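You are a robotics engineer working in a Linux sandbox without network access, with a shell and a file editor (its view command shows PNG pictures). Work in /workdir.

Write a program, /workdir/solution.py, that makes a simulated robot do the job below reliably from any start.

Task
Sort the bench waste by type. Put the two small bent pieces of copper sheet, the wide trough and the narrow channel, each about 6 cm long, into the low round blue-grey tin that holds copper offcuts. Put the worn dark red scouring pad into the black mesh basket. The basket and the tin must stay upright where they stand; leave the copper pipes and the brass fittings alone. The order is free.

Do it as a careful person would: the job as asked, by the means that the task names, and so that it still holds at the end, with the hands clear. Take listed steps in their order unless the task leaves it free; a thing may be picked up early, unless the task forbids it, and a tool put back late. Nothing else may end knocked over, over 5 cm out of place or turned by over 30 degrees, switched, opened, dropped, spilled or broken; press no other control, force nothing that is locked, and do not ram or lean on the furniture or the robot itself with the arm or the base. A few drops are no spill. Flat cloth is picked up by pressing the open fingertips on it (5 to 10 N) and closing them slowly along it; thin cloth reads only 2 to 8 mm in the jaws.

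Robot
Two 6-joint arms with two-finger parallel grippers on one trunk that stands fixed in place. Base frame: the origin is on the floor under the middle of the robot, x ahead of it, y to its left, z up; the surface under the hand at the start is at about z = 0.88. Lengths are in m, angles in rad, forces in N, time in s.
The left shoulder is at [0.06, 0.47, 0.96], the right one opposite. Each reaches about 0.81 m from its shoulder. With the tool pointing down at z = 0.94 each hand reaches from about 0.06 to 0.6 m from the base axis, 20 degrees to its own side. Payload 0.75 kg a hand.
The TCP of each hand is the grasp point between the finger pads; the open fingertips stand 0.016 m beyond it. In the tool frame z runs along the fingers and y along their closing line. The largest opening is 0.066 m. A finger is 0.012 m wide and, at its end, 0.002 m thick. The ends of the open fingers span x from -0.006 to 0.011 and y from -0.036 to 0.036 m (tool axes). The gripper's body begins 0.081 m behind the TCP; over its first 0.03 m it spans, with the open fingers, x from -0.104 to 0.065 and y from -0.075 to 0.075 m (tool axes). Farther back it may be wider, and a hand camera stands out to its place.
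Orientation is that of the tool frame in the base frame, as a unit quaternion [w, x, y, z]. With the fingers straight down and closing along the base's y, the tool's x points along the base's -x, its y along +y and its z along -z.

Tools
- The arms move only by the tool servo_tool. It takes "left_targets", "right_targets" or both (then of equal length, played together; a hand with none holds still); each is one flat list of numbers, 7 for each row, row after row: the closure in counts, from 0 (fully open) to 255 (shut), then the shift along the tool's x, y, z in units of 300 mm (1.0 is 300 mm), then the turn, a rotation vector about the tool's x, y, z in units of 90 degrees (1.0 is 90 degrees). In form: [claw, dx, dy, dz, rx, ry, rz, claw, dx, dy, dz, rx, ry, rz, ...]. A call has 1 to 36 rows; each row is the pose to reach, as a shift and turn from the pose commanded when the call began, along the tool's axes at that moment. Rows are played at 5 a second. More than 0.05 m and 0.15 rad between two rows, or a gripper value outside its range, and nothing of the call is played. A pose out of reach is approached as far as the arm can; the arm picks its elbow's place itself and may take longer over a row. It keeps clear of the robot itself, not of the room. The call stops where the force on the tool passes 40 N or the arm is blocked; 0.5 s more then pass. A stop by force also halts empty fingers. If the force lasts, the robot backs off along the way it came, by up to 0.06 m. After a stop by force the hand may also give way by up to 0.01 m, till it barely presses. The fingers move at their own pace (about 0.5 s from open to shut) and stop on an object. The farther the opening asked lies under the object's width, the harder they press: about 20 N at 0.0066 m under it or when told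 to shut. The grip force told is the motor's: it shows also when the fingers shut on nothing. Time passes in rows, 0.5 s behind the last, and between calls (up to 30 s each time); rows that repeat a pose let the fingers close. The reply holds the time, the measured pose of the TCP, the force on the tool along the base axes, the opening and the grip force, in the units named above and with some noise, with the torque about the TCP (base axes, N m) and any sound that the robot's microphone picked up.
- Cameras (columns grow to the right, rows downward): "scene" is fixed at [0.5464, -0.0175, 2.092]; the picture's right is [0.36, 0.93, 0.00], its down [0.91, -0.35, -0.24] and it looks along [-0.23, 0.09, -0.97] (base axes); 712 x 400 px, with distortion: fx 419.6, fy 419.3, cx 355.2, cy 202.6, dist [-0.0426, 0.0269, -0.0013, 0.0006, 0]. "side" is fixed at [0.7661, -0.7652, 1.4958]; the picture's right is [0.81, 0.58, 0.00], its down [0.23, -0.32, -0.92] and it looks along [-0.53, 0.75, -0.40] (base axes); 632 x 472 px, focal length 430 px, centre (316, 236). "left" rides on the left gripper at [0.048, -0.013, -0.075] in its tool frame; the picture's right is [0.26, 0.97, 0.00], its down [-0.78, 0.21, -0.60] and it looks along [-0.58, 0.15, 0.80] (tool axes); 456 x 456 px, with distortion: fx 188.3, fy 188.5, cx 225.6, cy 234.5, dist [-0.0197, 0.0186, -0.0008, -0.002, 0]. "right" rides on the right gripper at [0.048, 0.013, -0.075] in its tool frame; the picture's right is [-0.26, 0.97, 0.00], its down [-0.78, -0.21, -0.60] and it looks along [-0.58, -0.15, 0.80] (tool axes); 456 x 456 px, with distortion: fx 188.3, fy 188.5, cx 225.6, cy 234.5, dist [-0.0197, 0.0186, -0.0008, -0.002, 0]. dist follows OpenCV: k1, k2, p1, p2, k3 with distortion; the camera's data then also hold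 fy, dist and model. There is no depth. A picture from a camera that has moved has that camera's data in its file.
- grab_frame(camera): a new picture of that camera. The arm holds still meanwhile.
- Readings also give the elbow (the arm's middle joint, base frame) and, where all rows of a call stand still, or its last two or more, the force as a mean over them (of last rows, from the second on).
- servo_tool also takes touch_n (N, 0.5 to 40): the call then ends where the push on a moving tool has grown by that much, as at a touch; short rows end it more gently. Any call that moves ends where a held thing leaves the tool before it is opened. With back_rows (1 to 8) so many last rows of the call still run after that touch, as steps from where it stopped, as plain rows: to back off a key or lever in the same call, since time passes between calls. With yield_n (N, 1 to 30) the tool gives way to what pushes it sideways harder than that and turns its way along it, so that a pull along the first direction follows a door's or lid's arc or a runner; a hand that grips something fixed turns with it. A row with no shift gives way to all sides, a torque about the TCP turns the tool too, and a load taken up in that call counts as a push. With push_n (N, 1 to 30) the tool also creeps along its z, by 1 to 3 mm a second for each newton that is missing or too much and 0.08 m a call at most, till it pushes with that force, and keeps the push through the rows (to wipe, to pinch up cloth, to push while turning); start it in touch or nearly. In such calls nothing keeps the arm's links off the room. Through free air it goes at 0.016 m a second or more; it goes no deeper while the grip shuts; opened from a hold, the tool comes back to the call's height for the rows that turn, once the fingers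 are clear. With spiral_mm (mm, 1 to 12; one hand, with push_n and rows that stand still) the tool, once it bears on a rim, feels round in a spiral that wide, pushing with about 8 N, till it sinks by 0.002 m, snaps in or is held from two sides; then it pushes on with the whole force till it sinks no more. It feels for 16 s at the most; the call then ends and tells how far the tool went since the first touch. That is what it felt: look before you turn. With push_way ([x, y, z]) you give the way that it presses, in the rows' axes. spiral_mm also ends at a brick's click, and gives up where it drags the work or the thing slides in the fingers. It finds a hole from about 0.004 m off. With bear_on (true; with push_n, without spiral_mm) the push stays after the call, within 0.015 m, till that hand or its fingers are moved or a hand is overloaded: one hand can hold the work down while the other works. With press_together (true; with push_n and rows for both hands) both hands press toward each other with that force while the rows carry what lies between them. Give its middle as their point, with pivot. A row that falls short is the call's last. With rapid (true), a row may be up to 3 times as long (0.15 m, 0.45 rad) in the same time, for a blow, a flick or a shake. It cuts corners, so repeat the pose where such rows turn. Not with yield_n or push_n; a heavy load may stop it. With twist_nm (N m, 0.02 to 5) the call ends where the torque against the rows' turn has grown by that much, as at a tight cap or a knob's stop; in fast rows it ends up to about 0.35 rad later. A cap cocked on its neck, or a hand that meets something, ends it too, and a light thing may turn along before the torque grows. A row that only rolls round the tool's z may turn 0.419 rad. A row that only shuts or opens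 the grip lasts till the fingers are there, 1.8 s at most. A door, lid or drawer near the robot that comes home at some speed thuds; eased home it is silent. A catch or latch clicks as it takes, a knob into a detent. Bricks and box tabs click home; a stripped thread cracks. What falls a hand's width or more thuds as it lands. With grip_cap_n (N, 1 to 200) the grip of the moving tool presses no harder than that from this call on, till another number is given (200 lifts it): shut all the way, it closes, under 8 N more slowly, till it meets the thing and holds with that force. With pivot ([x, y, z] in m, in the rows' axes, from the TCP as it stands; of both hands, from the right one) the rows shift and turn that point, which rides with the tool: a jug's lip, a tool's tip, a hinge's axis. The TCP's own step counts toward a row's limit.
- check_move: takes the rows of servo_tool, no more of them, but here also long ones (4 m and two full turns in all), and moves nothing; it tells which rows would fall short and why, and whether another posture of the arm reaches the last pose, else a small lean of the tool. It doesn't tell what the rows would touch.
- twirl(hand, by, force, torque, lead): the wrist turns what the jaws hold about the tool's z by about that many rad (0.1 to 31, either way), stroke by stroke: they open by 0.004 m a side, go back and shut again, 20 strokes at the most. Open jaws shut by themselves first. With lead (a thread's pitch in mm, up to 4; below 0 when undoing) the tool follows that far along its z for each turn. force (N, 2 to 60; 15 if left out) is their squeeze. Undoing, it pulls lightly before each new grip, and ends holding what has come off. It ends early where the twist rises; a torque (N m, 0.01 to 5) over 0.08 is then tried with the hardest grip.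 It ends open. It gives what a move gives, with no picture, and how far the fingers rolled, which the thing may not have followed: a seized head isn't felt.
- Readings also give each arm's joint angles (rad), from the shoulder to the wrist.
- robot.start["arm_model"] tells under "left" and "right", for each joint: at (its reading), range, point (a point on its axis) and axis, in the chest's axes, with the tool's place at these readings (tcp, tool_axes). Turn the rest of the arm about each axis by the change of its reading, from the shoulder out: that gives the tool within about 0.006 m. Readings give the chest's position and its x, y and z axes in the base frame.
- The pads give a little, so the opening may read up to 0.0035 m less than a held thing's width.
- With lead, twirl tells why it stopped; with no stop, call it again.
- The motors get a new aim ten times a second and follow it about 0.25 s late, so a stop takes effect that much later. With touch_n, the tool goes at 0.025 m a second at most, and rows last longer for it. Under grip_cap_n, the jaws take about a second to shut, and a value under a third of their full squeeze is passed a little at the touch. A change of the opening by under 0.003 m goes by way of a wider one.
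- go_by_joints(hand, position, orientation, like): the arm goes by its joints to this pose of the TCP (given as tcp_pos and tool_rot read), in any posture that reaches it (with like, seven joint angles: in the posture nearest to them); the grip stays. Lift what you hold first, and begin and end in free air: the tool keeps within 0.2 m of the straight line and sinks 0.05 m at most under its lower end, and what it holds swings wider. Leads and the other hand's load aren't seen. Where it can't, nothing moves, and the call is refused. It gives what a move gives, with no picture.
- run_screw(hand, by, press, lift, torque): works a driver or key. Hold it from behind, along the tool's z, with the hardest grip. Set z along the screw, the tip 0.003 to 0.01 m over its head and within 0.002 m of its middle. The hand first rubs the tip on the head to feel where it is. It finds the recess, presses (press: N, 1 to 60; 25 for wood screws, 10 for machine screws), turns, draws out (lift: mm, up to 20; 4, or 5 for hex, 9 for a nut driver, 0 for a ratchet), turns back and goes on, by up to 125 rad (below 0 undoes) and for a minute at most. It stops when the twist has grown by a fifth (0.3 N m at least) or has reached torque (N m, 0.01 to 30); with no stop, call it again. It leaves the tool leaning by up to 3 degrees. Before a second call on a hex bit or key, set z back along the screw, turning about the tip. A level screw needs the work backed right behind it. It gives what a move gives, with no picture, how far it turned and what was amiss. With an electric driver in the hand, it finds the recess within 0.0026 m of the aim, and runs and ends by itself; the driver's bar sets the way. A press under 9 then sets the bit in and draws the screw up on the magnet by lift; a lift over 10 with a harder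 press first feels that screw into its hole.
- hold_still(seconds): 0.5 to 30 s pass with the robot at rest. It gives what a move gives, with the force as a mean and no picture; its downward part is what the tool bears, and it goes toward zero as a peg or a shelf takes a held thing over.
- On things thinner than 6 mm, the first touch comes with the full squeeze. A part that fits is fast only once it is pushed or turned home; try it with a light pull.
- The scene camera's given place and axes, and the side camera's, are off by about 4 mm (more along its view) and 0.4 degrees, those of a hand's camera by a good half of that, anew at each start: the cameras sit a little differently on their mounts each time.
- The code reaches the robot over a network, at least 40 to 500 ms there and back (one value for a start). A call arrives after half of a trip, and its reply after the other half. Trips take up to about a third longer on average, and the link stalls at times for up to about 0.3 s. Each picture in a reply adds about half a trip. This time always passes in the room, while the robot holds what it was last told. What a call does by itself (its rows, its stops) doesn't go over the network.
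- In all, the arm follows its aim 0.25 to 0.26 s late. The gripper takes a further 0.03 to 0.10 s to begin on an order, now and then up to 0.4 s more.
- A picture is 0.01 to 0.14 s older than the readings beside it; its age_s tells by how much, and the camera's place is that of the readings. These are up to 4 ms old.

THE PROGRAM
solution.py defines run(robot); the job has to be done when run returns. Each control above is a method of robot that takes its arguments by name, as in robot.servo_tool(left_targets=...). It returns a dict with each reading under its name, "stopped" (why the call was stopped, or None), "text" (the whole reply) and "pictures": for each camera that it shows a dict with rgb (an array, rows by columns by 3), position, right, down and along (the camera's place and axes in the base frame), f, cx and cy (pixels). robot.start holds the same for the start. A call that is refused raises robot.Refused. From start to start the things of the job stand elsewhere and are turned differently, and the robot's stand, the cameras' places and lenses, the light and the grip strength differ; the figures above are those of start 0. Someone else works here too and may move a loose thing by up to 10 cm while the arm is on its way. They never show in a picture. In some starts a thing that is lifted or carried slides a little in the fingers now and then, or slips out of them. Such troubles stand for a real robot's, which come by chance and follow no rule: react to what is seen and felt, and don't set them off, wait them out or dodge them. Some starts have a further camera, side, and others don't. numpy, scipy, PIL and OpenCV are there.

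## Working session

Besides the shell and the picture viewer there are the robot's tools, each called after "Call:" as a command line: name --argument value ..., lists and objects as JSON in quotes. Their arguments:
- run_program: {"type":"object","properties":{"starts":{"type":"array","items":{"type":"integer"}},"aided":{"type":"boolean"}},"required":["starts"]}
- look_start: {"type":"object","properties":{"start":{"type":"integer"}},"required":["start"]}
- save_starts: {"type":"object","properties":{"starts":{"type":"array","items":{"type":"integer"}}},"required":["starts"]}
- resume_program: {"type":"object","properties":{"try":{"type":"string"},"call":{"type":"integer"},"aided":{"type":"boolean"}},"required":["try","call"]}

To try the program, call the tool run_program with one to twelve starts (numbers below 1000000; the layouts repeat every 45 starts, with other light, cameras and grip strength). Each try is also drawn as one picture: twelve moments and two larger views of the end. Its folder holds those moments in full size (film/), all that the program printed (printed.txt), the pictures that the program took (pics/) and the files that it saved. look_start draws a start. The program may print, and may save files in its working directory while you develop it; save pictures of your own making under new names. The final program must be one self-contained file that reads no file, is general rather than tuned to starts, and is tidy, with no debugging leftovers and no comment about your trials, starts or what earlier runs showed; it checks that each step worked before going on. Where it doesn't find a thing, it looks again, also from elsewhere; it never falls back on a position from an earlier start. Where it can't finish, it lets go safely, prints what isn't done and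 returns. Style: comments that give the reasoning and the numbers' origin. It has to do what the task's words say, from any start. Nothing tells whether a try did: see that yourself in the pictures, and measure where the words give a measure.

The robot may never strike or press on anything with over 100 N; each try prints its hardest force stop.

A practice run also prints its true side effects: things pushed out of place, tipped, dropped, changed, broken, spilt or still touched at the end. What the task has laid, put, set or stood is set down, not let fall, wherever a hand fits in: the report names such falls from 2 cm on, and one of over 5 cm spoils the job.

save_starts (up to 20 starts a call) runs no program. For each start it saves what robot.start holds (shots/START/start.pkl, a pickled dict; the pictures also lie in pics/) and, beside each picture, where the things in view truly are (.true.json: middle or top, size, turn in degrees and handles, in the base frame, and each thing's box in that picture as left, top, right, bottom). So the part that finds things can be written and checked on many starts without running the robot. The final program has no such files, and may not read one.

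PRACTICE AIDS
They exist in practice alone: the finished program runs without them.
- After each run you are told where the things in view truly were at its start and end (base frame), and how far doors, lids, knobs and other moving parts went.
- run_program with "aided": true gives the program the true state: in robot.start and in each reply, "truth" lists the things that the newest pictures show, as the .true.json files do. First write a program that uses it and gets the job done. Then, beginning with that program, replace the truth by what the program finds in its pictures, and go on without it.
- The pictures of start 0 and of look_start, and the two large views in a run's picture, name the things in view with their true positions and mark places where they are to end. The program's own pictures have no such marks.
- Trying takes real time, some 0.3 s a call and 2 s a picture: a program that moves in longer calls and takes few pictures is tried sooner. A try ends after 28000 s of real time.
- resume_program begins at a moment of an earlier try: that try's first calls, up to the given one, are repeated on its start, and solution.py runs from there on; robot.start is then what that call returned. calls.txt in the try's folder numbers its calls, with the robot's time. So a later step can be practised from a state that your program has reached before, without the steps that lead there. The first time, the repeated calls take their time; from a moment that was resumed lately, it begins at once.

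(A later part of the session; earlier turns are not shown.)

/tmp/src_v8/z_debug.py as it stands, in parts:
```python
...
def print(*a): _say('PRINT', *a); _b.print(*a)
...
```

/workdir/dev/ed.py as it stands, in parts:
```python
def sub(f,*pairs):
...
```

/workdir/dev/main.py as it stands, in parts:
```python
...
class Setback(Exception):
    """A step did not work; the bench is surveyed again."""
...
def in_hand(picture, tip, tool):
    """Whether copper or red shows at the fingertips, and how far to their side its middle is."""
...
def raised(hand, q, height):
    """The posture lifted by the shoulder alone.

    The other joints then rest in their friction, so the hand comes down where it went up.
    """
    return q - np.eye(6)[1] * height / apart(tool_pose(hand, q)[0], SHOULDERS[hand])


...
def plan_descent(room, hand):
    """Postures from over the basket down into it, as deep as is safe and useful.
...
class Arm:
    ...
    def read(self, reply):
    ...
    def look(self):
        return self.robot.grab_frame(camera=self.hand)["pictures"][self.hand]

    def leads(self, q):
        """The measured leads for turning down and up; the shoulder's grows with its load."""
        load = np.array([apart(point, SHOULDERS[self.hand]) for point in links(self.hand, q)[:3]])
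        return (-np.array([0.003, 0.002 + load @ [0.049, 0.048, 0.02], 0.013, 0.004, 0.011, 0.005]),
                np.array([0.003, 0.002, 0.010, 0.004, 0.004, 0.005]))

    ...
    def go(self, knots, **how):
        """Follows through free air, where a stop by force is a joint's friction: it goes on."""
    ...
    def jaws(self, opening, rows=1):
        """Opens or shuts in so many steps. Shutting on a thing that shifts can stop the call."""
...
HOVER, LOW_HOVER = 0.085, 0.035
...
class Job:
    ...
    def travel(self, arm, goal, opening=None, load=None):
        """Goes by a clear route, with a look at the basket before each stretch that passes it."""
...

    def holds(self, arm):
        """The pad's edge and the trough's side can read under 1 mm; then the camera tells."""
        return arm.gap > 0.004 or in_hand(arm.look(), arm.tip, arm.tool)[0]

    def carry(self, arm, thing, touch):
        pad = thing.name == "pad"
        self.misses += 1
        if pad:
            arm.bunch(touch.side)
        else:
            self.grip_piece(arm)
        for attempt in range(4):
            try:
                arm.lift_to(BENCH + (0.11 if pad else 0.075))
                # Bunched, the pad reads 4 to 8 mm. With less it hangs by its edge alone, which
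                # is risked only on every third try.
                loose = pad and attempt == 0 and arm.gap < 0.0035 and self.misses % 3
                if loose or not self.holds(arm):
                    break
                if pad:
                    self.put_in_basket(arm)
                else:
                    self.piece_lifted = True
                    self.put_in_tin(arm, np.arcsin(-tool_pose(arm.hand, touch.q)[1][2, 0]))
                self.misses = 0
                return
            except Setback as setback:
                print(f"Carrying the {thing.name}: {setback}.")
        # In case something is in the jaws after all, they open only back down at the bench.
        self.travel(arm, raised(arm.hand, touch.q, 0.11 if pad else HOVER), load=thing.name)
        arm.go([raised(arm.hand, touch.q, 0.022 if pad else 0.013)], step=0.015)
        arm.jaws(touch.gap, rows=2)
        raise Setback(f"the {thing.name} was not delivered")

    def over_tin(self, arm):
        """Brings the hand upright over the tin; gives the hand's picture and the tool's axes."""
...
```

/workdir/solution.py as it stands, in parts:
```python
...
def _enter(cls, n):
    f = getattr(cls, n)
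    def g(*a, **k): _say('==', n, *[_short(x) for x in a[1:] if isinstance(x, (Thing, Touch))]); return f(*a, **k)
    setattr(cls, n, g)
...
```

```bash
cd /workdir; sh dev/lg.sh 054_start292 0 45 | cut -c1-220 | head -60; echo; head -c 1500 runs/054_start292/log.txt; echo; cat dev/src/z_debug.py | head -80
```

```text
 5.7 pieces [trough(0.5800 0.2000 a30 s0.92), channel(0.6025 0.0625 a10 s0.83)] 
 5.7 pads [pad(0.3900 0.1650 a72 s0.84)] 
 5.7 plan_grip Touch(left c0.02 tilt45 hd-18 d0.303 gap0.066) 
 5.7 == come_down pad(0.3900 0.1650 a72 s0.84) Touch(left c0.02 tilt45 hd-18 d0.303 gap0.066)
 14.5 l go [0.349 0.205 0.973] err [ 1. -1. -2.] F [ 10. -11. 1.] g 0.0659 
 14.5 pic left call 8 trough [0.572, 0.208, 0.884] channel [0.593, 0.074, 0.884]
 14.5 pads [pad(0.3810 0.1695 a77 s0.76)] 
 14.5 plan_grip Touch(left c0.02 tilt45 hd-13 d0.300 gap0.066) 
 16.1 l go [0.384 0.202 0.921] err [-2. 1. 1.] F [ 2. -1. 5.] g 0.0659 
 16.1 pic left call 10 trough [0.572, 0.208, 0.884] channel [0.593, 0.074, 0.884]
 16.1 near_corner pad(0.3819 0.1854 a77 s0.84) 
 16.1 plan_grip Touch(left c0.02 tilt45 hd-13 d0.290 gap0.066) 
 17.6 l go [0.386 0.217 0.896] err [-0. -2. -1.] F [-1. 2. 4.] g 0.0659 
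 23.1 l land [0.386 0.219 0.884] low 0.872 895.8 891.9 890.2 887.0 886.0 885.0 884.5 884.5 F [-4. 1. 7.]
 23.1 == carry pad(0.3832 0.1851 a77 s0.84) Touch(left c0.02 tilt45 hd-13 d0.290 gap0.066)
 27.7 l jaws [0.38 0.193 0.884] F [-5. 8. 14.] g 0.0072 22.4
 29.7 l go [0.384 0.187 0.979] err [ 0. -1. -12.] F [ 9. -11. -2.] g 0.0049 
 29.7 == put_in_basket
 29.7 plan_descent arr(18, 6) 
 36.1 l go [0.487 0.445 1.349] err [-3. 2. 3.] F [ 2. -2. -6.] g 0.0049 
 39.4 l go [0.447 0.497 1.309] err [-1. 1. 2.] F [ 1. -1. -10.] g 0.0049 
 42.6 l go [0.54 0.496 1.302] err [-0. 1. 2.] F [-16. 1. -15.] g 0.0049 

  2.9 l go [0.285 0.579 1.224] err [-1. -0.  1.] dq [ 11.  -6.   0. -12.  -2.   7.] F [ 7.  2. 12.] g 0.0659 
  5.7 r go [ 0.283 -0.578  1.224] err [-2.  1.  1.] dq [ -7. -11.   6.   5.  -4.  -5.] F [ 7. -2. 13.] g 0.0661 
  5.7 == survey
  5.7   pic scene call 3 trough [0.572, 0.208, 0.884] tin [0.433, -0.145, 0.903] channel [0.593, 0.074, 0.884] pad [0.382, 0.173, 0.886] basket [0.53, 0.5, 1.025]
  5.7   find_basket [[0.54  0.495 0.88 ], 0.719] 
  5.7   find_tin [[ 0.44  -0.155  0.88 ], 0.971] 
  5.7   pieces [trough(0.5800 0.2000 a30 s0.92), channel(0.6025 0.0625 a10 s0.83)] 
  5.7   pads [pad(0.3900 0.1650 a72 s0.84)] 
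  5.7   plan_grip Touch(left c0.02 tilt45 hd-18 d0.303 gap0.066 q[-0.86  0.08  2.29  1.42  0.37 -1.81]) 
  5.7 == come_down pad(0.3900 0.1650 a72 s0.84) Touch(left c0.02 tilt45 hd-18 d0.303 gap0.066 q[-0.86  0.08  2.29  1.42  0.37 -1.81])
  5.7   route [[-0.24  -0.494  1.601 -0.313  1.254  0.244], [-0.712 -0.227  2.17   0.509  0.501 -0.422], [-0.859 -0.262  2.289  0.529  0.443 -0.981]]
  5.7   pic scene call 4 trough [0.572, 0.208, 0.884] tin [0.433, -0.145, 0.903] channel [0.593, 0.074, 0.884] pad [0.382, 0.173, 0.886] basket [0.53, 0.5, 1.025]
  5.7   find_basket [[0.54  0.495 0.88 ], 0.720] 
 11.4 l go [0.391 0.323 1.182] err [-2. -1. -1.] dq [-2. -5.  7. -1. -0.  7.] F [0. 1. 8.] g 0.0659 
 11.4   pic scene call 6 trough [0.572, 0.208, 0.884] tin [0.433, -0.145, 0.903] channel [0.593, 0.074, 0.884] pad [0.382, 0.173, 0.886] basket [0.53, 0.5, 1.025]
 11


# ---- DEV ONLY
import time as _time, builtins as _b, functools as _ft, traceback as _tb
_log = open('log.txt', 'w')
_T = {'t': 0, 'n': 0, 'truth': {}}
def _say(*a): _b.print('%5.1f' % _T['t'], *a, file=_log, flush=True)
def print(*a): _say('PRINT', *a); _b.print(*a)
np.set_printoptions(precision=3, suppress=True, linewidth=200)
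def _short(x):
    if isinstance(x, Thing): return '%s(%.4f %.4f a%.0f s%.2f)' % (x.name, x.centre[0], x.centre[1], np.degrees(x.angle), x.score)
    if isinstance(x, Touch):
        if x.q is None or np.isnan(x.q).any() or np.isinf(x.cost): return 'Touch(none)'
        e, w, t, f, R = links(x.hand, x.q)
        return 'Touch(%s c%.2f tilt%.0f hd%.0f d%.3f gap%.3f q%s%s)' % (x.hand, x.cost, np.degrees(np.arccos(-R[2, 2])), np.degrees(np.arctan2(R[1,1],R[0,1]))-90, np.linalg.norm(w - SHOULDERS[x.hand]), x.gap, x.q.round(2), '' if x.way is None else ' by %s' % (tool_pose(x.hand, x.way[-1])[0] - t)[:2])
    if isinstance(x, (list, tuple)): return '[' + ', '.join(_short(i) for i in x) + ']'
    if isinstance(x, np.ndarray): return str(x.round(4)) if x.size <= 6 else 'arr%s' % (x.shape,)
    if isinstance(x, (float, np.floating)): return '%.3f' % x
    return str(x)[:40]
def _wrap(f, name):
    @_ft.wraps(f)
    def g(*a, **k):
        t = _time.process_time(); r = f(*a, **k); t = _time.process_time() - t
        _say('  ' + name, _short(r), '%.1fs' % t if t > 1 else ''); return r
    return g
for _n in ['find_basket', 'find_tin', 'near_corner', 'in_hand', 'tin_below', 'plan_grip', 'plan_slide', 'plan_descent']:
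    globals()[_n] = _wrap(globals()[_n], _n)
Room.tin_differs = _wrap(Room.tin_differs, 'tin_differs'); View.pads = _wrap(View.pads, 'pads'); View.pieces = _wrap(View.pieces, 'pieces')
_pr = plan_route
def plan_route(*a):
    r = _pr(*a)
    if len(r) > 1: _say('  route', _short(r))
    return r
def _enter(cls, n):
    f = getattr(cls, n)
    def g(*a, **k): _say('==', n, *[_short(x) for x in a[1:] if isinstance(x, (Thing, Touch))]); return f(*a, **k)
    setattr(cls, n, g)
for _n in ['survey', 'come_down', 'carry', 'put_in_tin', 'put_in_basket']: _enter(Job, _n)
_follow = Arm.follow
def _f(s, knots, **k):
    _T['quiet'] = True
    try: _follow(s, knots, **k)
    finally:
        _T['quiet'] = False
        p, R = tool_pose(s.hand, np.array(knots[-1])); o = _T['o']
        _say(s.hand[0], 'go', s.tip, 'err', ((s.tip - p - R @ TIP) * 1000).round(), 'dq', ((s.q - knots[-1]) * 1000).round(), 'F', np.round(o[s.hand + '_ft_force']), 'g', s.gap, 'press' if k.get('press') else '')
Arm.follow = _f
_land = Arm.land
def _l(s, low):
    _T['quiet'] = True; _T['zs'] = [round(s.tip[2] * 1000, 1)]
    try: _land(s, low)
    finally: _T['quiet'] = False; _say(s.hand[0], 'land', s.tip, 'low %.3f' % low, *_T['zs'], 'F', np.round(_T['o'][s.hand + '_ft_force']))
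Arm.land = _l
_eu = Arm.ease_up
def _e(s, h):
    _T['quiet'] = True; _T['zs'] = [round(s.tip[2] * 1000, 1)]
    try: _eu(s, h)
    finally: _T['quiet'] = False; _say(s.hand[0], 'ease', *_T['zs'])
Arm.ease_up = _e
class _Spy:
    def __init__(s, r): s.r = r; s.start = r.start; s.Refused = r.Refused
    def hold_still(s, **k):
        o = s.r.hold_still(**k); _T['t'] = o['time_s']; _T['n'] += 1; return o
    def grab_frame(s, camera):
        o = s.r.grab_frame(camera=camera); _T['n'] += 1
        tr = ['%s %s' % (t['name'].split()[-1], t['centre']) for t in o.get('truth', []) if t['name'].split()[-1] in ('trough', 'channel', 'pad', 'tin', 'basket')]
        _say('  pic', camera, 'call', _T['n'], *tr); return o
    def servo_tool(s, **k):
        try: o = s.r.servo_tool(**k)
        except s.Refused as e: _say('REFUSED', e); raise
        _T['t'] = o['time_s']; _T['o'] = o; _T['n'] += 1; h = 'left' if 'left_targets' in k else 'right'
        tip = np.array(o[h + '_tcp_pos']) + Rotation.from_quat(np.roll(o[h + '_tool_rot'], -1)).as_matrix() @ TIP
        _T.setdefault('zs', []).append(round(tip[2] * 1000, 1))
        if not _T.get('quiet'): _say(h[0], 'jaws', tip, 'F', np.round(o[h + '_ft_force']), 'g', o[h + '_finger_gap'], o[h + '_grip_force'])
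        if o['stopped']: _say('STOP call', _T['n'], o['stopped'])
        for l in o['text'].split('\n'):
            if 'reach' in l or 'sound' in l or 'hear' in l: _say('TEXT', l[:200])
        return o
_run = run
def run(robot):
```

View /workdir/runs/054_start292/film.png

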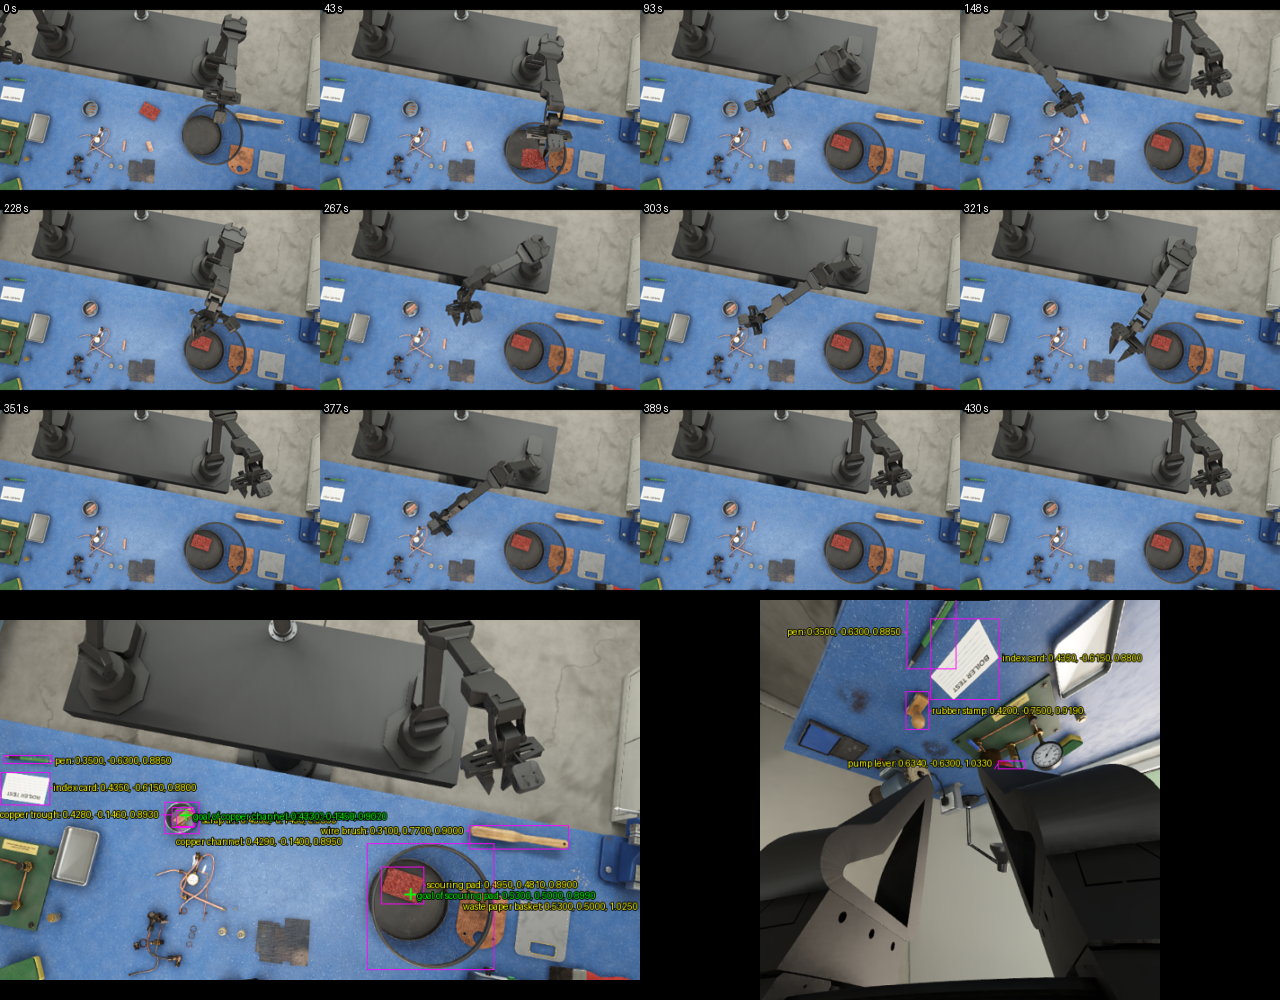

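```bash
cd /workdir; echo runs: $(ls -d runs/0[345]*_start* | wc -l); cat runs/0[345]*_start*/printed.txt | sed -E 's/row [0-9]+/row N/; s/[0-9]+\.[0-9]+/X/g' | cut -c1-130 | sort | uniq -c | sort -rn | head -40; grep -l "Carrying the pad: the basket" runs/*/printed.txt; grep -l Traceback runs/0[345]*/printed.txt runs/0[345]*/log.txt 2>/dev/null
```

```text
runs: 133
    117 All sorted.
     68 Carrying the trough: the tin cannot be made out.
     62 Carrying the channel: stopped in row N (right hand): the held thing left the tool; the commanded pose is now the measured one.
     61 Looking again: the channel was not delivered.
     30 Carrying the channel: the tin cannot be made out.
     23 sb no channel where it was seen
     21 Looking again: the trough lies out of reach.
     21 Looking again: the pad was not delivered.
     19 Looking again: the trough was not delivered.
     19 Looking again: no channel where it was seen.
     12 Carrying the channel: out of reach.
      9 Not done: the pad still lies on the bench; the trough still lies on the bench; the channel still lies on the bench.
      7 Carrying the trough: stopped in row N (right hand): the held thing left the tool; the commanded pose is now the measured one.
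      6 Looking again: the channel lies out of reach.
      6 Looking again: stopped in row N (right hand): the held thing left the tool; the commanded pose is now the measured one.
      4 PLACED [ X -X  X] [X, -X, X]
      4 Carrying the channel: it has slipped out.
      3 push14 X tilt37 hd75  z X X gap X X X ok
      3 push  X tilt37 hd85  z X X gap X X X ok
      3 plain  Touch(right cX tilt12 hd5 d0. z X X X gap X X X ok
      3 Not done: the trough still lies on the bench.
      2 sb stopped in row N (right hand): the held thing left the tool; the commanded pose is now the measured one
      2 regrip Touch(right cX tilt12 hd5 d0. z X X X gap X X X ok
      2 regrip Touch(right cX tilt12 hd30 d0 z X X X gap X X X ok
      2 regrip Touch(right cX tilt12 hd10 d0 z X X X gap X X X ok
      2 regrip 10 X tilt12 hd25  gap X X X X ok
      2 push8 X tilt37 hd75  z X X gap X X X ok
      2 push8 X tilt37 hd-35 z X -X gap X X X ok
      2 push8 X tilt22 hd55  z X X gap X X X ok
      2 push14 X tilt37 hd-35 z X -X gap X X X ok
      2 push14 X tilt22 hd55  z X X gap X X X ok
      2 push14 X tilt22 hd-35 z X X gap X X X LOST
      2 push  X tilt22 hd55  z X X gap X X X ok
      2 plain X tilt37 hd90  z X X gap X X X LOST
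      2 plain  Touch(right cX tilt12 hd30 d0 z X X X gap X X X ok
      2 plain  200 X tilt12 hd25  gap X X X X LOST
      2 Not done: the pad still lies on the bench; the channel still lies on the bench; the trough still lies on the bench.
      2 Looking again: the basket has been moved.
      1 two   X tilt37 hd85  z X X gap X X X ok
      1 two   X tilt37 hd85  z X X gap X X X LOST
```

```bash
cd /workdir; python3 - <<'E'
import ast,re,collections
src=open('dev/main.py').read(); t=ast.parse(src)
defs=set()
for n in ast.walk(t):
    if isinstance(n,(ast.FunctionDef,ast.ClassDef)): defs.add(n.name)
    if isinstance(n,ast.Name) and isinstance(n.ctx,ast.Store): defs.add(n.id)
    if isinstance(n,ast.Attribute) and isinstance(n.ctx,ast.Store): defs.add(n.attr)
    if isinstance(n,ast.arg): defs.add(n.arg)
    if isinstance(n,(ast.Import,ast.ImportFrom)):
        for a in n.names: defs.add(a.asname or a.name)
uses=collections.Counter()
for n in ast.walk(t):
    if isinstance(n,ast.Name) and isinstance(n.ctx,ast.Load): uses[n.id]+=1
    if isinstance(n,ast.Attribute) and isinstance(n.ctx,ast.Load): uses[n.attr]+=1
print('never read:',sorted(d for d in defs if not uses[d]))
# per function unused locals/args
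for f in ast.walk(t):
    if isinstance(f,ast.FunctionDef):
        st={n.id for n in ast.walk(f) if isinstance(n,ast.Name) and isinstance(n.ctx,ast.Store)}|{a.arg for a in f.args.args}
        ld={n.id for n in ast.walk(f) if isinstance(n,ast.Name) and isinstance(n.ctx,ast.Load)}
        u=st-ld-{'_'}
        if u: print(f.name,u)
E
grep -n -i -E "start [0-9]|trial|tried on|run [0-9]|debug|todo|truth|open\(" dev/main.py; sed -n 80,120p dev/src/z_debug.py
```

```text
never read: ['_', '__init__', 'run']
holds {'self'}
602:    """Postures to pass through: straight on if that is free, else two bred by trial and error."""
def run(robot):
    t = _time.time()
    try: _run(_Spy(robot))
    except Exception: _say(_tb.format_exc()); raise
    _say('real %.0f cpu %.0f' % (_time.time() - t, _time.process_time()))
```

```bash
cd /workdir/dev; rm -rf /tmp/src_v9; cp -r src /tmp/src_v9; PYTHONPATH=. python3 - <<'E'
from ed import sub
sub('g_job.py','''    def holds(self, arm):
        """The pad's edge and the trough's side can read under 1 mm; then the camera tells."""
        return arm.gap > 0.004 or in_hand(arm.look(), arm.tip, arm.tool)[0]

''','',
'if loose or not self.holds(arm):','if loose or not arm.holds():',
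'''        # In case something is in the jaws after all, they open only back down at the bench.
        self.travel(arm, raised(arm.hand, touch.q, 0.11 if pad else HOVER), load=thing.name)
        arm.go([raised(arm.hand, touch.q, 0.022 if pad else 0.013)], step=0.015)
        arm.jaws(touch.gap, rows=2)
        raise Setback(f"the {thing.name} was not delivered")
''','''        self.put_back(arm, thing, touch)
        raise Setback(f"the {thing.name} was not delivered")

    def put_back(self, arm, thing, touch):
        """In case something is in the jaws after all, they open only back down at the bench.

        Should the basket have been moved too near the place of the grip, the waist turns aside.
        """
        over, down = (0.11, 0.022) if thing.name == "pad" else (HOVER, 0.013)
        aside = np.linspace(-0.4, 0.4, 9)
        places = touch.q + aside[:, None] * np.eye(6)[0]
        for _ in range(3):
            strain = self.room.strain(arm.hand, places, touch.gap)
            q = places[np.argmin(np.maximum(strain, 2) + 0.1 * abs(aside))]
            try:
                self.travel(arm, raised(arm.hand, q, over), load=thing.name)
                arm.go([raised(arm.hand, q, down)], step=0.015)
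                break
            except Setback as setback:
                print(f"Putting the {thing.name} back: {setback}.")
        arm.jaws(touch.gap, rows=2)
''')
sub('f_arm.py','''    def leads(self, q):''','''    def holds(self):
        """The pad's edge and the trough's side can read under 1 mm; then the camera tells."""
        return self.gap > 0.004 or in_hand(self.look(), self.tip, self.tool)[0]

    def leads(self, q):''')
E
cd /workdir; sh dev/build.sh; awk 'length>100' dev/main.py
cat >> solution.py <<'E'

# ---- HACK: the first delivery of each thing fails at its goal, so the thing is put back while held
_fail = {'pad': 4, 'piece': 8}
_pib, _pit = Job.put_in_basket, Job.put_in_tin
def _pib2(s, arm):
    if _fail['pad']:
        _fail['pad'] -= 1
        if _fail['pad'] == 3: s.travel(arm, plan_descent(s.room, arm.hand)[0], load='pad')
        raise Setback('forced')
    return _pib(s, arm)
def _pit2(s, arm, tilt):
    if _fail['piece']:
        _fail['piece'] -= 1
        if _fail['piece'] % 4 == 3: s.over_tin(arm)
        raise Setback('forced')
    return _pit(s, arm, tilt)
Job.put_in_basket, Job.put_in_tin = _pib2, _pit2
_enter(Job, 'put_back')
E
python3 -c "import ast;ast.parse(open('/workdir/solution.py').read())"
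```

```text
1350 ../main.py
```

Call:
run_program --starts '[315,321,327,333,339,345]' --aided true

```text
start 315: the program ran to its end; ended at 407 s after 254 calls; force stops 0; side effects: none; picture: runs/056_start315/film.png
truly, at the start (base frame, m): copper trough middle [0.504, -0.043, 0.884], turned 49.0 degrees; scrap tin middle [0.371, -0.274, 0.903], turned 46.0 degrees; copper channel middle [0.572, -0.168, 0.884], turned 166.0 degrees; scouring pad middle [0.332, -0.093, 0.886]; waste paper basket middle [0.42, 0.159, 1.025], turned -6.0 degrees; wire brush middle [0.26, 0.52, 0.9], turned -88.0 degrees; copper boiler plate middle [0.499, 0.46, 0.883], turned -90.0 degrees; pipe offcut middle [0.383, -0.285, 0.887], turned 46.0 degrees; pipe offcut middle [0.371, -0.273, 0.887], turned 46.0 degrees; pipe offcut middle [0.359, -0.262, 0.887], turned 46.0 degrees; union nut on the gauge pipe middle [0.483, -0.306, 0.886], turned -89.0 degrees; union nut on the bent pipe middle [0.525, -0.364, 0.885], turned -90.0 degrees; steel cab side middle [0.497, 0.63, 0.881], turned -90.0 degrees; pressure gauge middle [0.552, -0.317, 0.89], turned -89.0 degrees; bent copper pipe middle [0.56, -0.383, 0.887], turned -90.0 degrees; thick copper pipe middle [0.544, -0.295, 0.887], turned -90.0 degrees
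truly, at the end (base frame, m): copper trough middle [0.365, -0.274, 0.892], turned -8.0 degrees; scrap tin middle [0.371, -0.274, 0.903], turned 46.0 degrees; copper channel middle [0.377, -0.282, 0.897], turned 161.0 degrees; scouring pad middle [0.394, 0.184, 0.89]; waste paper basket middle [0.42, 0.159, 1.025], turned -6.0 degrees; wire brush middle [0.26, 0.52, 0.9], turned -88.0 degrees; vice jaw middle [0.214, 0.85, 0.948], slid to 0.0 (shut 0.0, open 0.08); steel cab side middle [0.497, 0.63, 0.881], turned -90.0 degrees; copper boiler plate middle [0.499, 0.46, 0.883], turned -90.0 degrees; vice screw bar middle [0.135, 0.85, 0.926], turned to 0.0 degrees (shut 0.0, open 200.0)
truly, parts that move: vice jaw slides from 0 (shut) to 80 (open) mm: 0 at the start, 0 to 0 on the way, 0 at the end; vice screw bar turns from 0 (shut) to 200 (open) degrees: 0 at the start, 0 to 0 on the way, 0 at the end; bath lid turns from 0 (shut) to 105 (open) degrees: -0 at the start, -0 to -0 on the way, -0 at the end; valve adjuster turns from -180 (shut) to 180 (open) degrees: 0 at the start, 0 to 0 on the way, -0 at the end; valve adjuster turns from -180 (shut) to 180 (open) degrees: 0 at the start, 0 to 0 on the way, 0 at the end; valve adjuster turns from -180 (shut) to 180 (open) degrees: -0 at the start, -0 to -0 on the way, -0 at the end; timer dial turns from 0 (shut) to 120 (open) degrees: 0 at the start, 0 to 0 on the way, 0 at the end; start button slides from 0 (shut) to 3 (open) mm: -0 at the start, -0 to -0 on the way, -0 at the end
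Carrying the pad: forced.
Carrying the pad: forced.
Carrying the pad: forced.
Carrying the pad: forced.
Looking again: the pad was not delivered.
Looking again: the pad was not delivered.
Carrying the trough: forced.
Carrying the trough: forced.
Carrying the trough: forced.
Carrying the trough: forced.
Looking again: the trough was not delivered.
Carrying the trough: forced.
Carrying the trough: forced.
Carrying the trough: forced.
Carrying the trough: forced.
Looking again: the trough was not delivered.
All sorted.

start 321: the program ran to its end; ended at 1758 s after 807 calls; force stops 1, the hardest at 40 N; side effects: none; picture: runs/056_start321/film.png
truly, at the start (base frame, m): copper trough middle [0.494, -0.111, 0.884], turned -108.0 degrees; scrap tin middle [0.274, -0.427, 0.903], turned -67.0 degrees; copper channel middle [0.552, -0.231, 0.884], turned 126.0 degrees; scouring pad middle [0.275, -0.164, 0.886]; waste paper basket middle [0.448, 0.175, 1.025], turned -96.0 degrees; wire brush middle [0.26, 0.47, 0.9], turned -88.0 degrees; pipe offcut middle [0.29, -0.421, 0.887], turned -67.0 degrees; pipe offcut middle [0.275, -0.427, 0.887], turned -67.0 degrees; pipe offcut middle [0.259, -0.434, 0.887], turned -67.0 degrees; copper boiler plate middle [0.499, 0.41, 0.883], turned -90.0 degrees; union nut on the gauge pipe middle [0.483, -0.356, 0.886], turned -89.0 degrees; steel cab side middle [0.497, 0.58, 0.881], turned -90.0 degrees; pressure gauge middle [0.552, -0.367, 0.89], turned -89.0 degrees; thick copper pipe middle [0.544, -0.345, 0.887], turned -90.0 degrees; bent copper pipe middle [0.56, -0.433, 0.887], turned -90.0 degrees; thin copper pipe middle [0.57, -0.351, 0.882], turned -90.0 degrees
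truly, at the end (base frame, m): copper trough middle [0.586, -0.175, 0.885], turned 47.0 degrees; scrap tin middle [0.274, -0.427, 0.903], turned -67.0 degrees; copper channel middle [0.266, -0.429, 0.894], turned 177.0 degrees; scouring pad middle [0.42, 0.21, 0.89]; waste paper basket middle [0.448, 0.175, 1.025], turned -96.0 degrees; wire brush middle [0.243, 0.468, 0.9], turned -83.0 degrees; vice jaw middle [0.214, 0.8, 0.948], slid to 0.0 (shut 0.0, open 0.08); pipe offcut middle [0.259, -0.434, 0.887], turned -67.0 degrees; vice screw bar middle [0.135, 0.8, 0.926], turned to 0.0 degrees (shut 0.0, open 200.0); steel cab side middle [0.497, 0.58, 0.881], turned -90.0 degrees
truly, parts that move: vice jaw slides from 0 (shut) to 80 (open) mm: 0 at the start, 0 to 0 on the way, 0 at the end; vice screw bar turns from 0 (shut) to 200 (open) degrees: 0 at the start, 0 to 0 on the way, 0 at the end; valve adjuster turns from -180 (shut) to 180 (open) degrees: 0 at the start, 0 to 0 on the way, 0 at the end; valve adjuster turns from -180 (shut) to 180 (open) degrees: -0 at the start, -0 to -0 on the way, -0 at the end; valve adjuster turns from -180 (shut) to 180 (open) degrees: 0 at the start, 0 to 0 on the way, -0 at the end; bath lid turns from 0 (shut) to 105 (open) degrees: -0 at the start, -0 to -0 on the way, -0 at the end; timer dial turns from 0 (shut) to 120 (open) degrees: 0 at the start, 0 to 0 on the way, 0 at the end; start button slides from 0 (shut) to 3 (open) mm: -0 at the start, -0 to -0 on the way, -0 at the end
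the pad: forced.
Carrying the pad: forced.
Carrying the pad: forced.
Carrying the pad: forced.
Looking again: the pad was not delivered.
Looking again: the pad was not delivered.
Looking again: the pad was not delivered.
Carrying the trough: forced.
Carrying the trough: forced.
Carrying the trough: forced.
Carrying the trough: forced.
Putting the trough back: stopped in row 6 (right hand): the held thing left the tool; the commanded pose is now the measured one.
Looking again: the trough was not delivered.
Carrying the trough: forced.
Looking again: the trough was not delivered.
Carrying the channel: forced.
Carrying the channel: forced.
Carrying the channel: forced.
Carrying the trough: it has slipped out.
Looking again: the trough was not delivered.
Looking again: the trough was not delivered.
Carrying the trough: it has slipped out.
Looking again: the trough was not delivered.
Carrying the trough: it has slipped out.
Looking again: the trough was not delivered.
Looking again: the trough was not delivered.
Looking again: the trough was not delivered.
Carrying the trough: it has slipped out.
Looking again: the trough was not delivered.
Looking again: the trough was not delivered.
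Looking again: the trough was not delivered.
Carrying the trough: it has slipped out.
Looking again: the trough was not delivered.
Carrying the trough: it has slipped out.
Looking again: the trough was not delivered.
Looking again: the trough was not delivered.
Carrying the trough: it has slipped out.
Looking again: the trough was not delivered.
Carrying the trough: stopped in row 4 (right hand): the held thing left the tool; the commanded pose is now the measured one.
Looking again: the trough was not delivered.
Looking again: the trough was not delivered.
Carrying the trough: it has slipped out.
Looking again: the trough was not delivered.
Looking again: the trough was not delivered.
Carrying the trough: it has slipped out.
Looking again: the trough was not delivered.
Looking again: the trough was not delivered.
Carrying the trough: it has slipped out.
Looking again: the trough was not delivered.
Carrying the trough: stopped in row 4 (right hand): the held thing left the tool; the commanded pose is now the measured one.
Looking again: the trough was not delivered.
Carrying the trough: stopped in row 4 (right hand): the held thing left the tool; the commanded pose is now the measured one.
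Looking again: the trough was not delivered.
Not done: the trough still lies on the bench.

start 327: the program ran to its end; ended at 378 s after 223 calls; force stops 0; side effects: none; picture: runs/056_start327/film.png
truly, at the start (base frame, m): copper trough middle [0.582, -0.071, 0.884], turned -82.0 degrees; scrap tin middle [0.364, -0.281, 0.903], turned 113.0 degrees; copper channel middle [0.513, -0.135, 0.884], turned 169.0 degrees; scouring pad middle [0.332, -0.097, 0.886]; waste paper basket middle [0.404, 0.268, 1.025], turned -84.0 degrees; wire brush middle [0.31, 0.57, 0.9], turned -88.0 degrees; pipe offcut middle [0.348, -0.288, 0.887], turned 113.0 degrees; pipe offcut middle [0.363, -0.281, 0.887], turned 113.0 degrees; pipe offcut middle [0.379, -0.274, 0.887], turned 113.0 degrees; copper boiler plate middle [0.549, 0.51, 0.883], turned -90.0 degrees; union nut on the bent pipe middle [0.575, -0.314, 0.885], turned -90.0 degrees; union nut on the gauge pipe middle [0.533, -0.256, 0.886], turned -89.0 degrees; steel parts tray middle [0.59, -0.61, 0.891], turned 0.0 degrees; steel cab side middle [0.547, 0.68, 0.881], turned -90.0 degrees; pressure gauge middle [0.602, -0.267, 0.89], turned -89.0 degrees; bent copper pipe middle [0.61, -0.333, 0.887], turned -90.0 degrees
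truly, at the end (base frame, m): copper trough middle [0.361, -0.278, 0.893], turned -33.0 degrees; scrap tin middle [0.364, -0.281, 0.903], turned 113.0 degrees; copper channel middle [0.362, -0.297, 0.895], turned -167.0 degrees; scouring pad middle [0.387, 0.253, 0.89]; waste paper basket middle [0.404, 0.268, 1.025], turned -84.0 degrees; wire brush middle [0.31, 0.57, 0.9], turned -88.0 degrees; vice jaw middle [0.264, 0.9, 0.948], slid to 0.0 (shut 0.0, open 0.08); pen middle [0.35, -0.83, 0.885], turned -85.0 degrees
truly, parts that move: vice jaw slides from 0 (shut) to 80 (open) mm: 0 at the start, 0 to 0 on the way, 0 at the end; valve adjuster turns from -180 (shut) to 180 (open) degrees: 0 at the start, 0 to 0 on the way, 0 at the end; timer dial turns from 0 (shut) to 120 (open) degrees: 0 at the start, 0 to 0 on the way, 0 at the end; valve adjuster turns from -180 (shut) to 180 (open) degrees: 0 at the start, 0 to 0 on the way, 0 at the end; valve adjuster turns from -180 (shut) to 180 (open) degrees: -0 at the start, -0 to -0 on the way, -0 at the end; valve lever turns from 0 (shut) to 60 (open) degrees: -0 at the start, -0 to -0 on the way, -0 at the end; pump lever turns from 0 (shut) to 30 (open) degrees: -0 at the start, -0 to -0 on the way, -0 at the end
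Carrying the pad: forced.
Carrying the pad: forced.
Carrying the pad: forced.
Carrying the pad: forced.
Looking again: the pad was not delivered.
Carrying the trough: forced.
Carrying the trough: forced.
Carrying the trough: forced.
Carrying the trough: forced.
Looking again: the trough was not delivered.
Carrying the trough: forced.
Carrying the trough: forced.
Carrying the trough: forced.
Carrying the trough: forced.
Looking again: the trough was not delivered.
All sorted.

start 333: the program ran to its end; ended at 427 s after 266 calls; force stops 0; side effects: none; picture: runs/056_start333/film.png
truly, at the start (base frame, m): copper trough middle [0.589, -0.14, 0.884], turned 86.0 degrees; scrap tin middle [0.374, -0.277, 0.903], turned 151.0 degrees; copper channel middle [0.566, -0.065, 0.884], turned -71.0 degrees; scouring pad middle [0.493, -0.092, 0.886]; waste paper basket middle [0.498, 0.16, 1.025], turned -6.0 degrees; wire brush middle [0.36, 0.52, 0.9], turned -88.0 degrees; pipe offcut middle [0.365, -0.292, 0.887], turned 151.0 degrees; pipe offcut middle [0.373, -0.277, 0.887], turned 151.0 degrees; pipe offcut middle [0.382, -0.262, 0.887], turned 151.0 degrees; copper boiler plate middle [0.599, 0.46, 0.883], turned -90.0 degrees; union nut on the gauge pipe middle [0.583, -0.306, 0.886], turned -89.0 degrees; steel cab side middle [0.597, 0.63, 0.881], turned -90.0 degrees; vice jaw middle [0.314, 0.85, 0.948], slid to 0.0 (shut 0.0, open 0.08); union nut on the bent pipe middle [0.625, -0.364, 0.885], turned -90.0 degrees; vice screw bar middle [0.235, 0.85, 0.926], turned to 0.0 degrees (shut 0.0, open 200.0)
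truly, at the end (base frame, m): copper trough middle [0.376, -0.279, 0.893], turned 25.0 degrees; scrap tin middle [0.374, -0.278, 0.903], turned 151.0 degrees; copper channel middle [0.382, -0.286, 0.9], turned -21.0 degrees; scouring pad middle [0.459, 0.158, 0.89]; waste paper basket middle [0.498, 0.16, 1.025], turned -6.0 degrees; wire brush middle [0.36, 0.52, 0.9], turned -88.0 degrees
truly, parts that move: vice jaw slides from 0 (shut) to 80 (open) mm: 0 at the start, 0 to 0 on the way, 0 at the end; vice screw bar turns from 0 (shut) to 200 (open) degrees: 0 at the start, 0 to 0 on the way, 0 at the end; valve adjuster turns from -180 (shut) to 180 (open) degrees: 0 at the start, 0 to 0 on the way, 0 at the end; valve adjuster turns from -180 (shut) to 180 (open) degrees: -0 at the start, -0 to -0 on the way, -0 at the end; valve adjuster turns from -180 (shut) to 180 (open) degrees: 0 at the start, 0 to 0 on the way, -0 at the end; timer dial turns from 0 (shut) to 120 (open) degrees: 0 at the start, 0 to 0 on the way, 0 at the end; bath lid turns from 0 (shut) to 105 (open) degrees: -0 at the start, -0 to -0 on the way, -0 at the end; valve spindle slides from 0 (shut) to 2 (open) mm: -0 at the start, -0 to -0 on the way, -0 at the end
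Carrying the pad: forced.
Carrying the pad: forced.
Carrying the pad: forced.
Carrying the pad: forced.
Looking again: the pad was not delivered.
Looking again: the pad was not delivered.
Carrying the trough: forced.
Carrying the trough: forced.
Carrying the trough: forced.
Carrying the trough: forced.
Looking again: the trough was not delivered.
Carrying the trough: forced.
Carrying the trough: forced.
Carrying the trough: forced.
Carrying the trough: forced.
Looking again: the trough was not delivered.
All sorted.

start 339: the program ran to its end; ended at 545 s after 355 calls; force stops 0; side effects: none; picture: runs/056_start339/film.png
truly, at the start (base frame, m): copper trough middle [0.505, -0.017, 0.884], turned -156.0 degrees; scrap tin middle [0.344, -0.368, 0.903], turned -78.0 degrees; copper channel middle [0.549, -0.102, 0.884], turned 110.0 degrees; scouring pad middle [0.315, -0.148, 0.886]; waste paper basket middle [0.433, 0.188, 1.025], turned -102.0 degrees; wire brush middle [0.26, 0.52, 0.9], turned -88.0 degrees; pipe offcut middle [0.328, -0.372, 0.887], turned -78.0 degrees; pipe offcut middle [0.345, -0.368, 0.887], turned -78.0 degrees; pipe offcut middle [0.361, -0.365, 0.887], turned -78.0 degrees; copper boiler plate middle [0.499, 0.46, 0.883], turned -90.0 degrees; union nut on the bent pipe middle [0.525, -0.364, 0.885], turned -90.0 degrees; steel cab side middle [0.497, 0.63, 0.881], turned -90.0 degrees; pressure gauge middle [0.552, -0.317, 0.89], turned -89.0 degrees; bent copper pipe middle [0.56, -0.383, 0.887], turned -90.0 degrees; thick copper pipe middle [0.544, -0.295, 0.887], turned -90.0 degrees; timer dial middle [0.621, 0.486, 0.918], turned to 0.0 degrees (shut 0.0, open 120.0)
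truly, at the end (base frame, m): copper trough middle [0.341, -0.369, 0.894], turned -103.0 degrees; scrap tin middle [0.344, -0.368, 0.903], turned -78.0 degrees; copper channel middle [0.347, -0.373, 0.902], turned 45.0 degrees; scouring pad middle [0.399, 0.205, 0.89]; waste paper basket middle [0.433, 0.188, 1.025], turned -102.0 degrees; wire brush middle [0.26, 0.52, 0.9], turned -88.0 degrees; vice jaw middle [0.214, 0.85, 0.948], slid to 0.0 (shut 0.0, open 0.08); steel cab side middle [0.497, 0.63, 0.881], turned -90.0 degrees; copper boiler plate middle [0.499, 0.46, 0.883], turned -90.0 degrees
truly, parts that move: timer dial turns from 0 (shut) to 120 (open) degrees: 0 at the start, 0 to 0 on the way, 0 at the end; vice jaw slides from 0 (shut) to 80 (open) mm: 0 at the start, 0 to 0 on the way, 0 at the end; vice screw bar turns from 0 (shut) to 200 (open) degrees: 0 at the start, 0 to 0 on the way, 0 at the end; valve adjuster turns from -180 (shut) to 180 (open) degrees: 0 at the start, 0 to 0 on the way, 0 at the end; valve adjuster turns from -180 (shut) to 180 (open) degrees: -0 at the start, -0 to -0 on the way, -0 at the end; valve adjuster turns from -180 (shut) to 180 (open) degrees: 0 at the start, 0 to 0 on the way, -0 at the end; bath lid turns from 0 (shut) to 105 (open) degrees: -0 at the start, -0 to -0 on the way, -0 at the end; start button slides from 0 (shut) to 3 (open) mm: -0 at the start, -0 to -0 on the way, -0 at the end
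Carrying the pad: forced.
Carrying the pad: forced.
Carrying the pad: forced.
Carrying the pad: forced.
Looking again: the pad was not delivered.
Looking again: the pad was not delivered.
Carrying the trough: forced.
Carrying the trough: forced.
Carrying the trough: forced.
Carrying the trough: forced.
Looking again: the trough was not delivered.
Carrying the trough: forced.
Carrying the trough: forced.
Carrying the trough: forced.
Carrying the trough: forced.
Looking again: the trough was not delivered.
Carrying the trough: stopped in row 4 (right hand): the held thing left the tool; the commanded pose is now the measured one.
Looking again: the trough was not delivered.
Carrying the channel: stopped in row 5 (right hand): the held thing left the tool; the commanded pose is now the measured one.
Looking again: the channel was not delivered.
All sorted.

start 345: the program ran to its end; ended at 668 s after 316 calls; force stops 0; side effects: none; picture: runs/056_start345/film.png
truly, at the start (base frame, m): copper trough middle [0.549, -0.136, 0.884], turned -104.0 degrees; scrap tin middle [0.431, -0.302, 0.903], turned -93.0 degrees; copper channel middle [0.55, -0.202, 0.884], turned -167.0 degrees; scouring pad middle [0.405, -0.173, 0.886]; waste paper basket middle [0.426, 0.092, 1.025], turned -144.0 degrees; wire brush middle [0.31, 0.47, 0.9], turned -88.0 degrees; pipe offcut middle [0.415, -0.302, 0.887], turned -93.0 degrees; pipe offcut middle [0.431, -0.302, 0.887], turned -93.0 degrees; pipe offcut middle [0.448, -0.303, 0.887], turned -93.0 degrees; copper boiler plate middle [0.549, 0.41, 0.883], turned -90.0 degrees; steel cab side middle [0.547, 0.58, 0.881], turned -90.0 degrees; vice jaw middle [0.264, 0.8, 0.948], slid to 0.0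 (shut 0.0, open 0.08); pressure gauge middle [0.602, -0.367, 0.89], turned -89.0 degrees; thick copper pipe middle [0.594, -0.345, 0.887], turned -90.0 degrees; bent copper pipe middle [0.61, -0.433, 0.887], turned -90.0 degrees; vice screw bar middle [0.185, 0.8, 0.926], turned to 0.0 degrees (shut 0.0, open 200.0)
truly, at the end (base frame, m): copper trough middle [0.424, -0.309, 0.896], turned -131.0 degrees; scrap tin middle [0.43, -0.303, 0.903], turned -93.0 degrees; copper channel middle [0.434, -0.303, 0.902], turned -171.0 degrees; scouring pad middle [0.403, 0.12, 0.89]; waste paper basket middle [0.426, 0.092, 1.025], turned -144.0 degrees; wire brush middle [0.31, 0.47, 0.9], turned -88.0 degrees; vice jaw middle [0.264, 0.8, 0.948], slid to 0.0 (shut 0.0, open 0.08); vice screw bar middle [0.185, 0.8, 0.926], turned to 0.0 degrees (shut 0.0, open 200.0)
truly, parts that move: vice jaw slides from 0 (shut) to 80 (open) mm: 0 at the start, 0 to 0 on the way, 0 at the end; vice screw bar turns from 0 (shut) to 200 (open) degrees: 0 at the start, 0 to 0 on the way, 0 at the end; valve adjuster turns from -180 (shut) to 180 (open) degrees: -0 at the start, -0 to -0 on the way, -0 at the end; valve adjuster turns from -180 (shut) to 180 (open) degrees: 0 at the start, 0 to 0 on the way, 0 at the end; valve adjuster turns from -180 (shut) to 180 (open) degrees: -0 at the start, -0 to -0 on the way, -0 at the end; timer dial turns from 0 (shut) to 120 (open) degrees: 0 at the start, 0 to 0 on the way, 0 at the end; start button slides from 0 (shut) to 3 (open) mm: -0 at the start, -0 to -0 on the way, -0 at the end; bath lid turns from 0 (shut) to 105 (open) degrees: -0 at the start, -0 to -0 on the way, -0 at the end
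Carrying the pad: forced.
Carrying the pad: forced.
Carrying the pad: forced.
Carrying the pad: forced.
Looking again: the pad was not delivered.
Carrying the trough: forced.
Carrying the trough: forced.
Carrying the trough: forced.
Carrying the trough: forced.
Looking again: the trough was not delivered.
Carrying the trough: forced.
Carrying the trough: forced.
Carrying the trough: forced.
Carrying the trough: forced.
Looking again: the trough was not delivered.
Looking again: the channel cannot be made out.
Looking again: the channel cannot be made out.
Looking again: the channel cannot be made out.
Carrying the trough: stopped in row 4 (right hand): the held thing left the tool; the commanded pose is now the measured one.
Looking again: the trough was not delivered.
All sorted.
```

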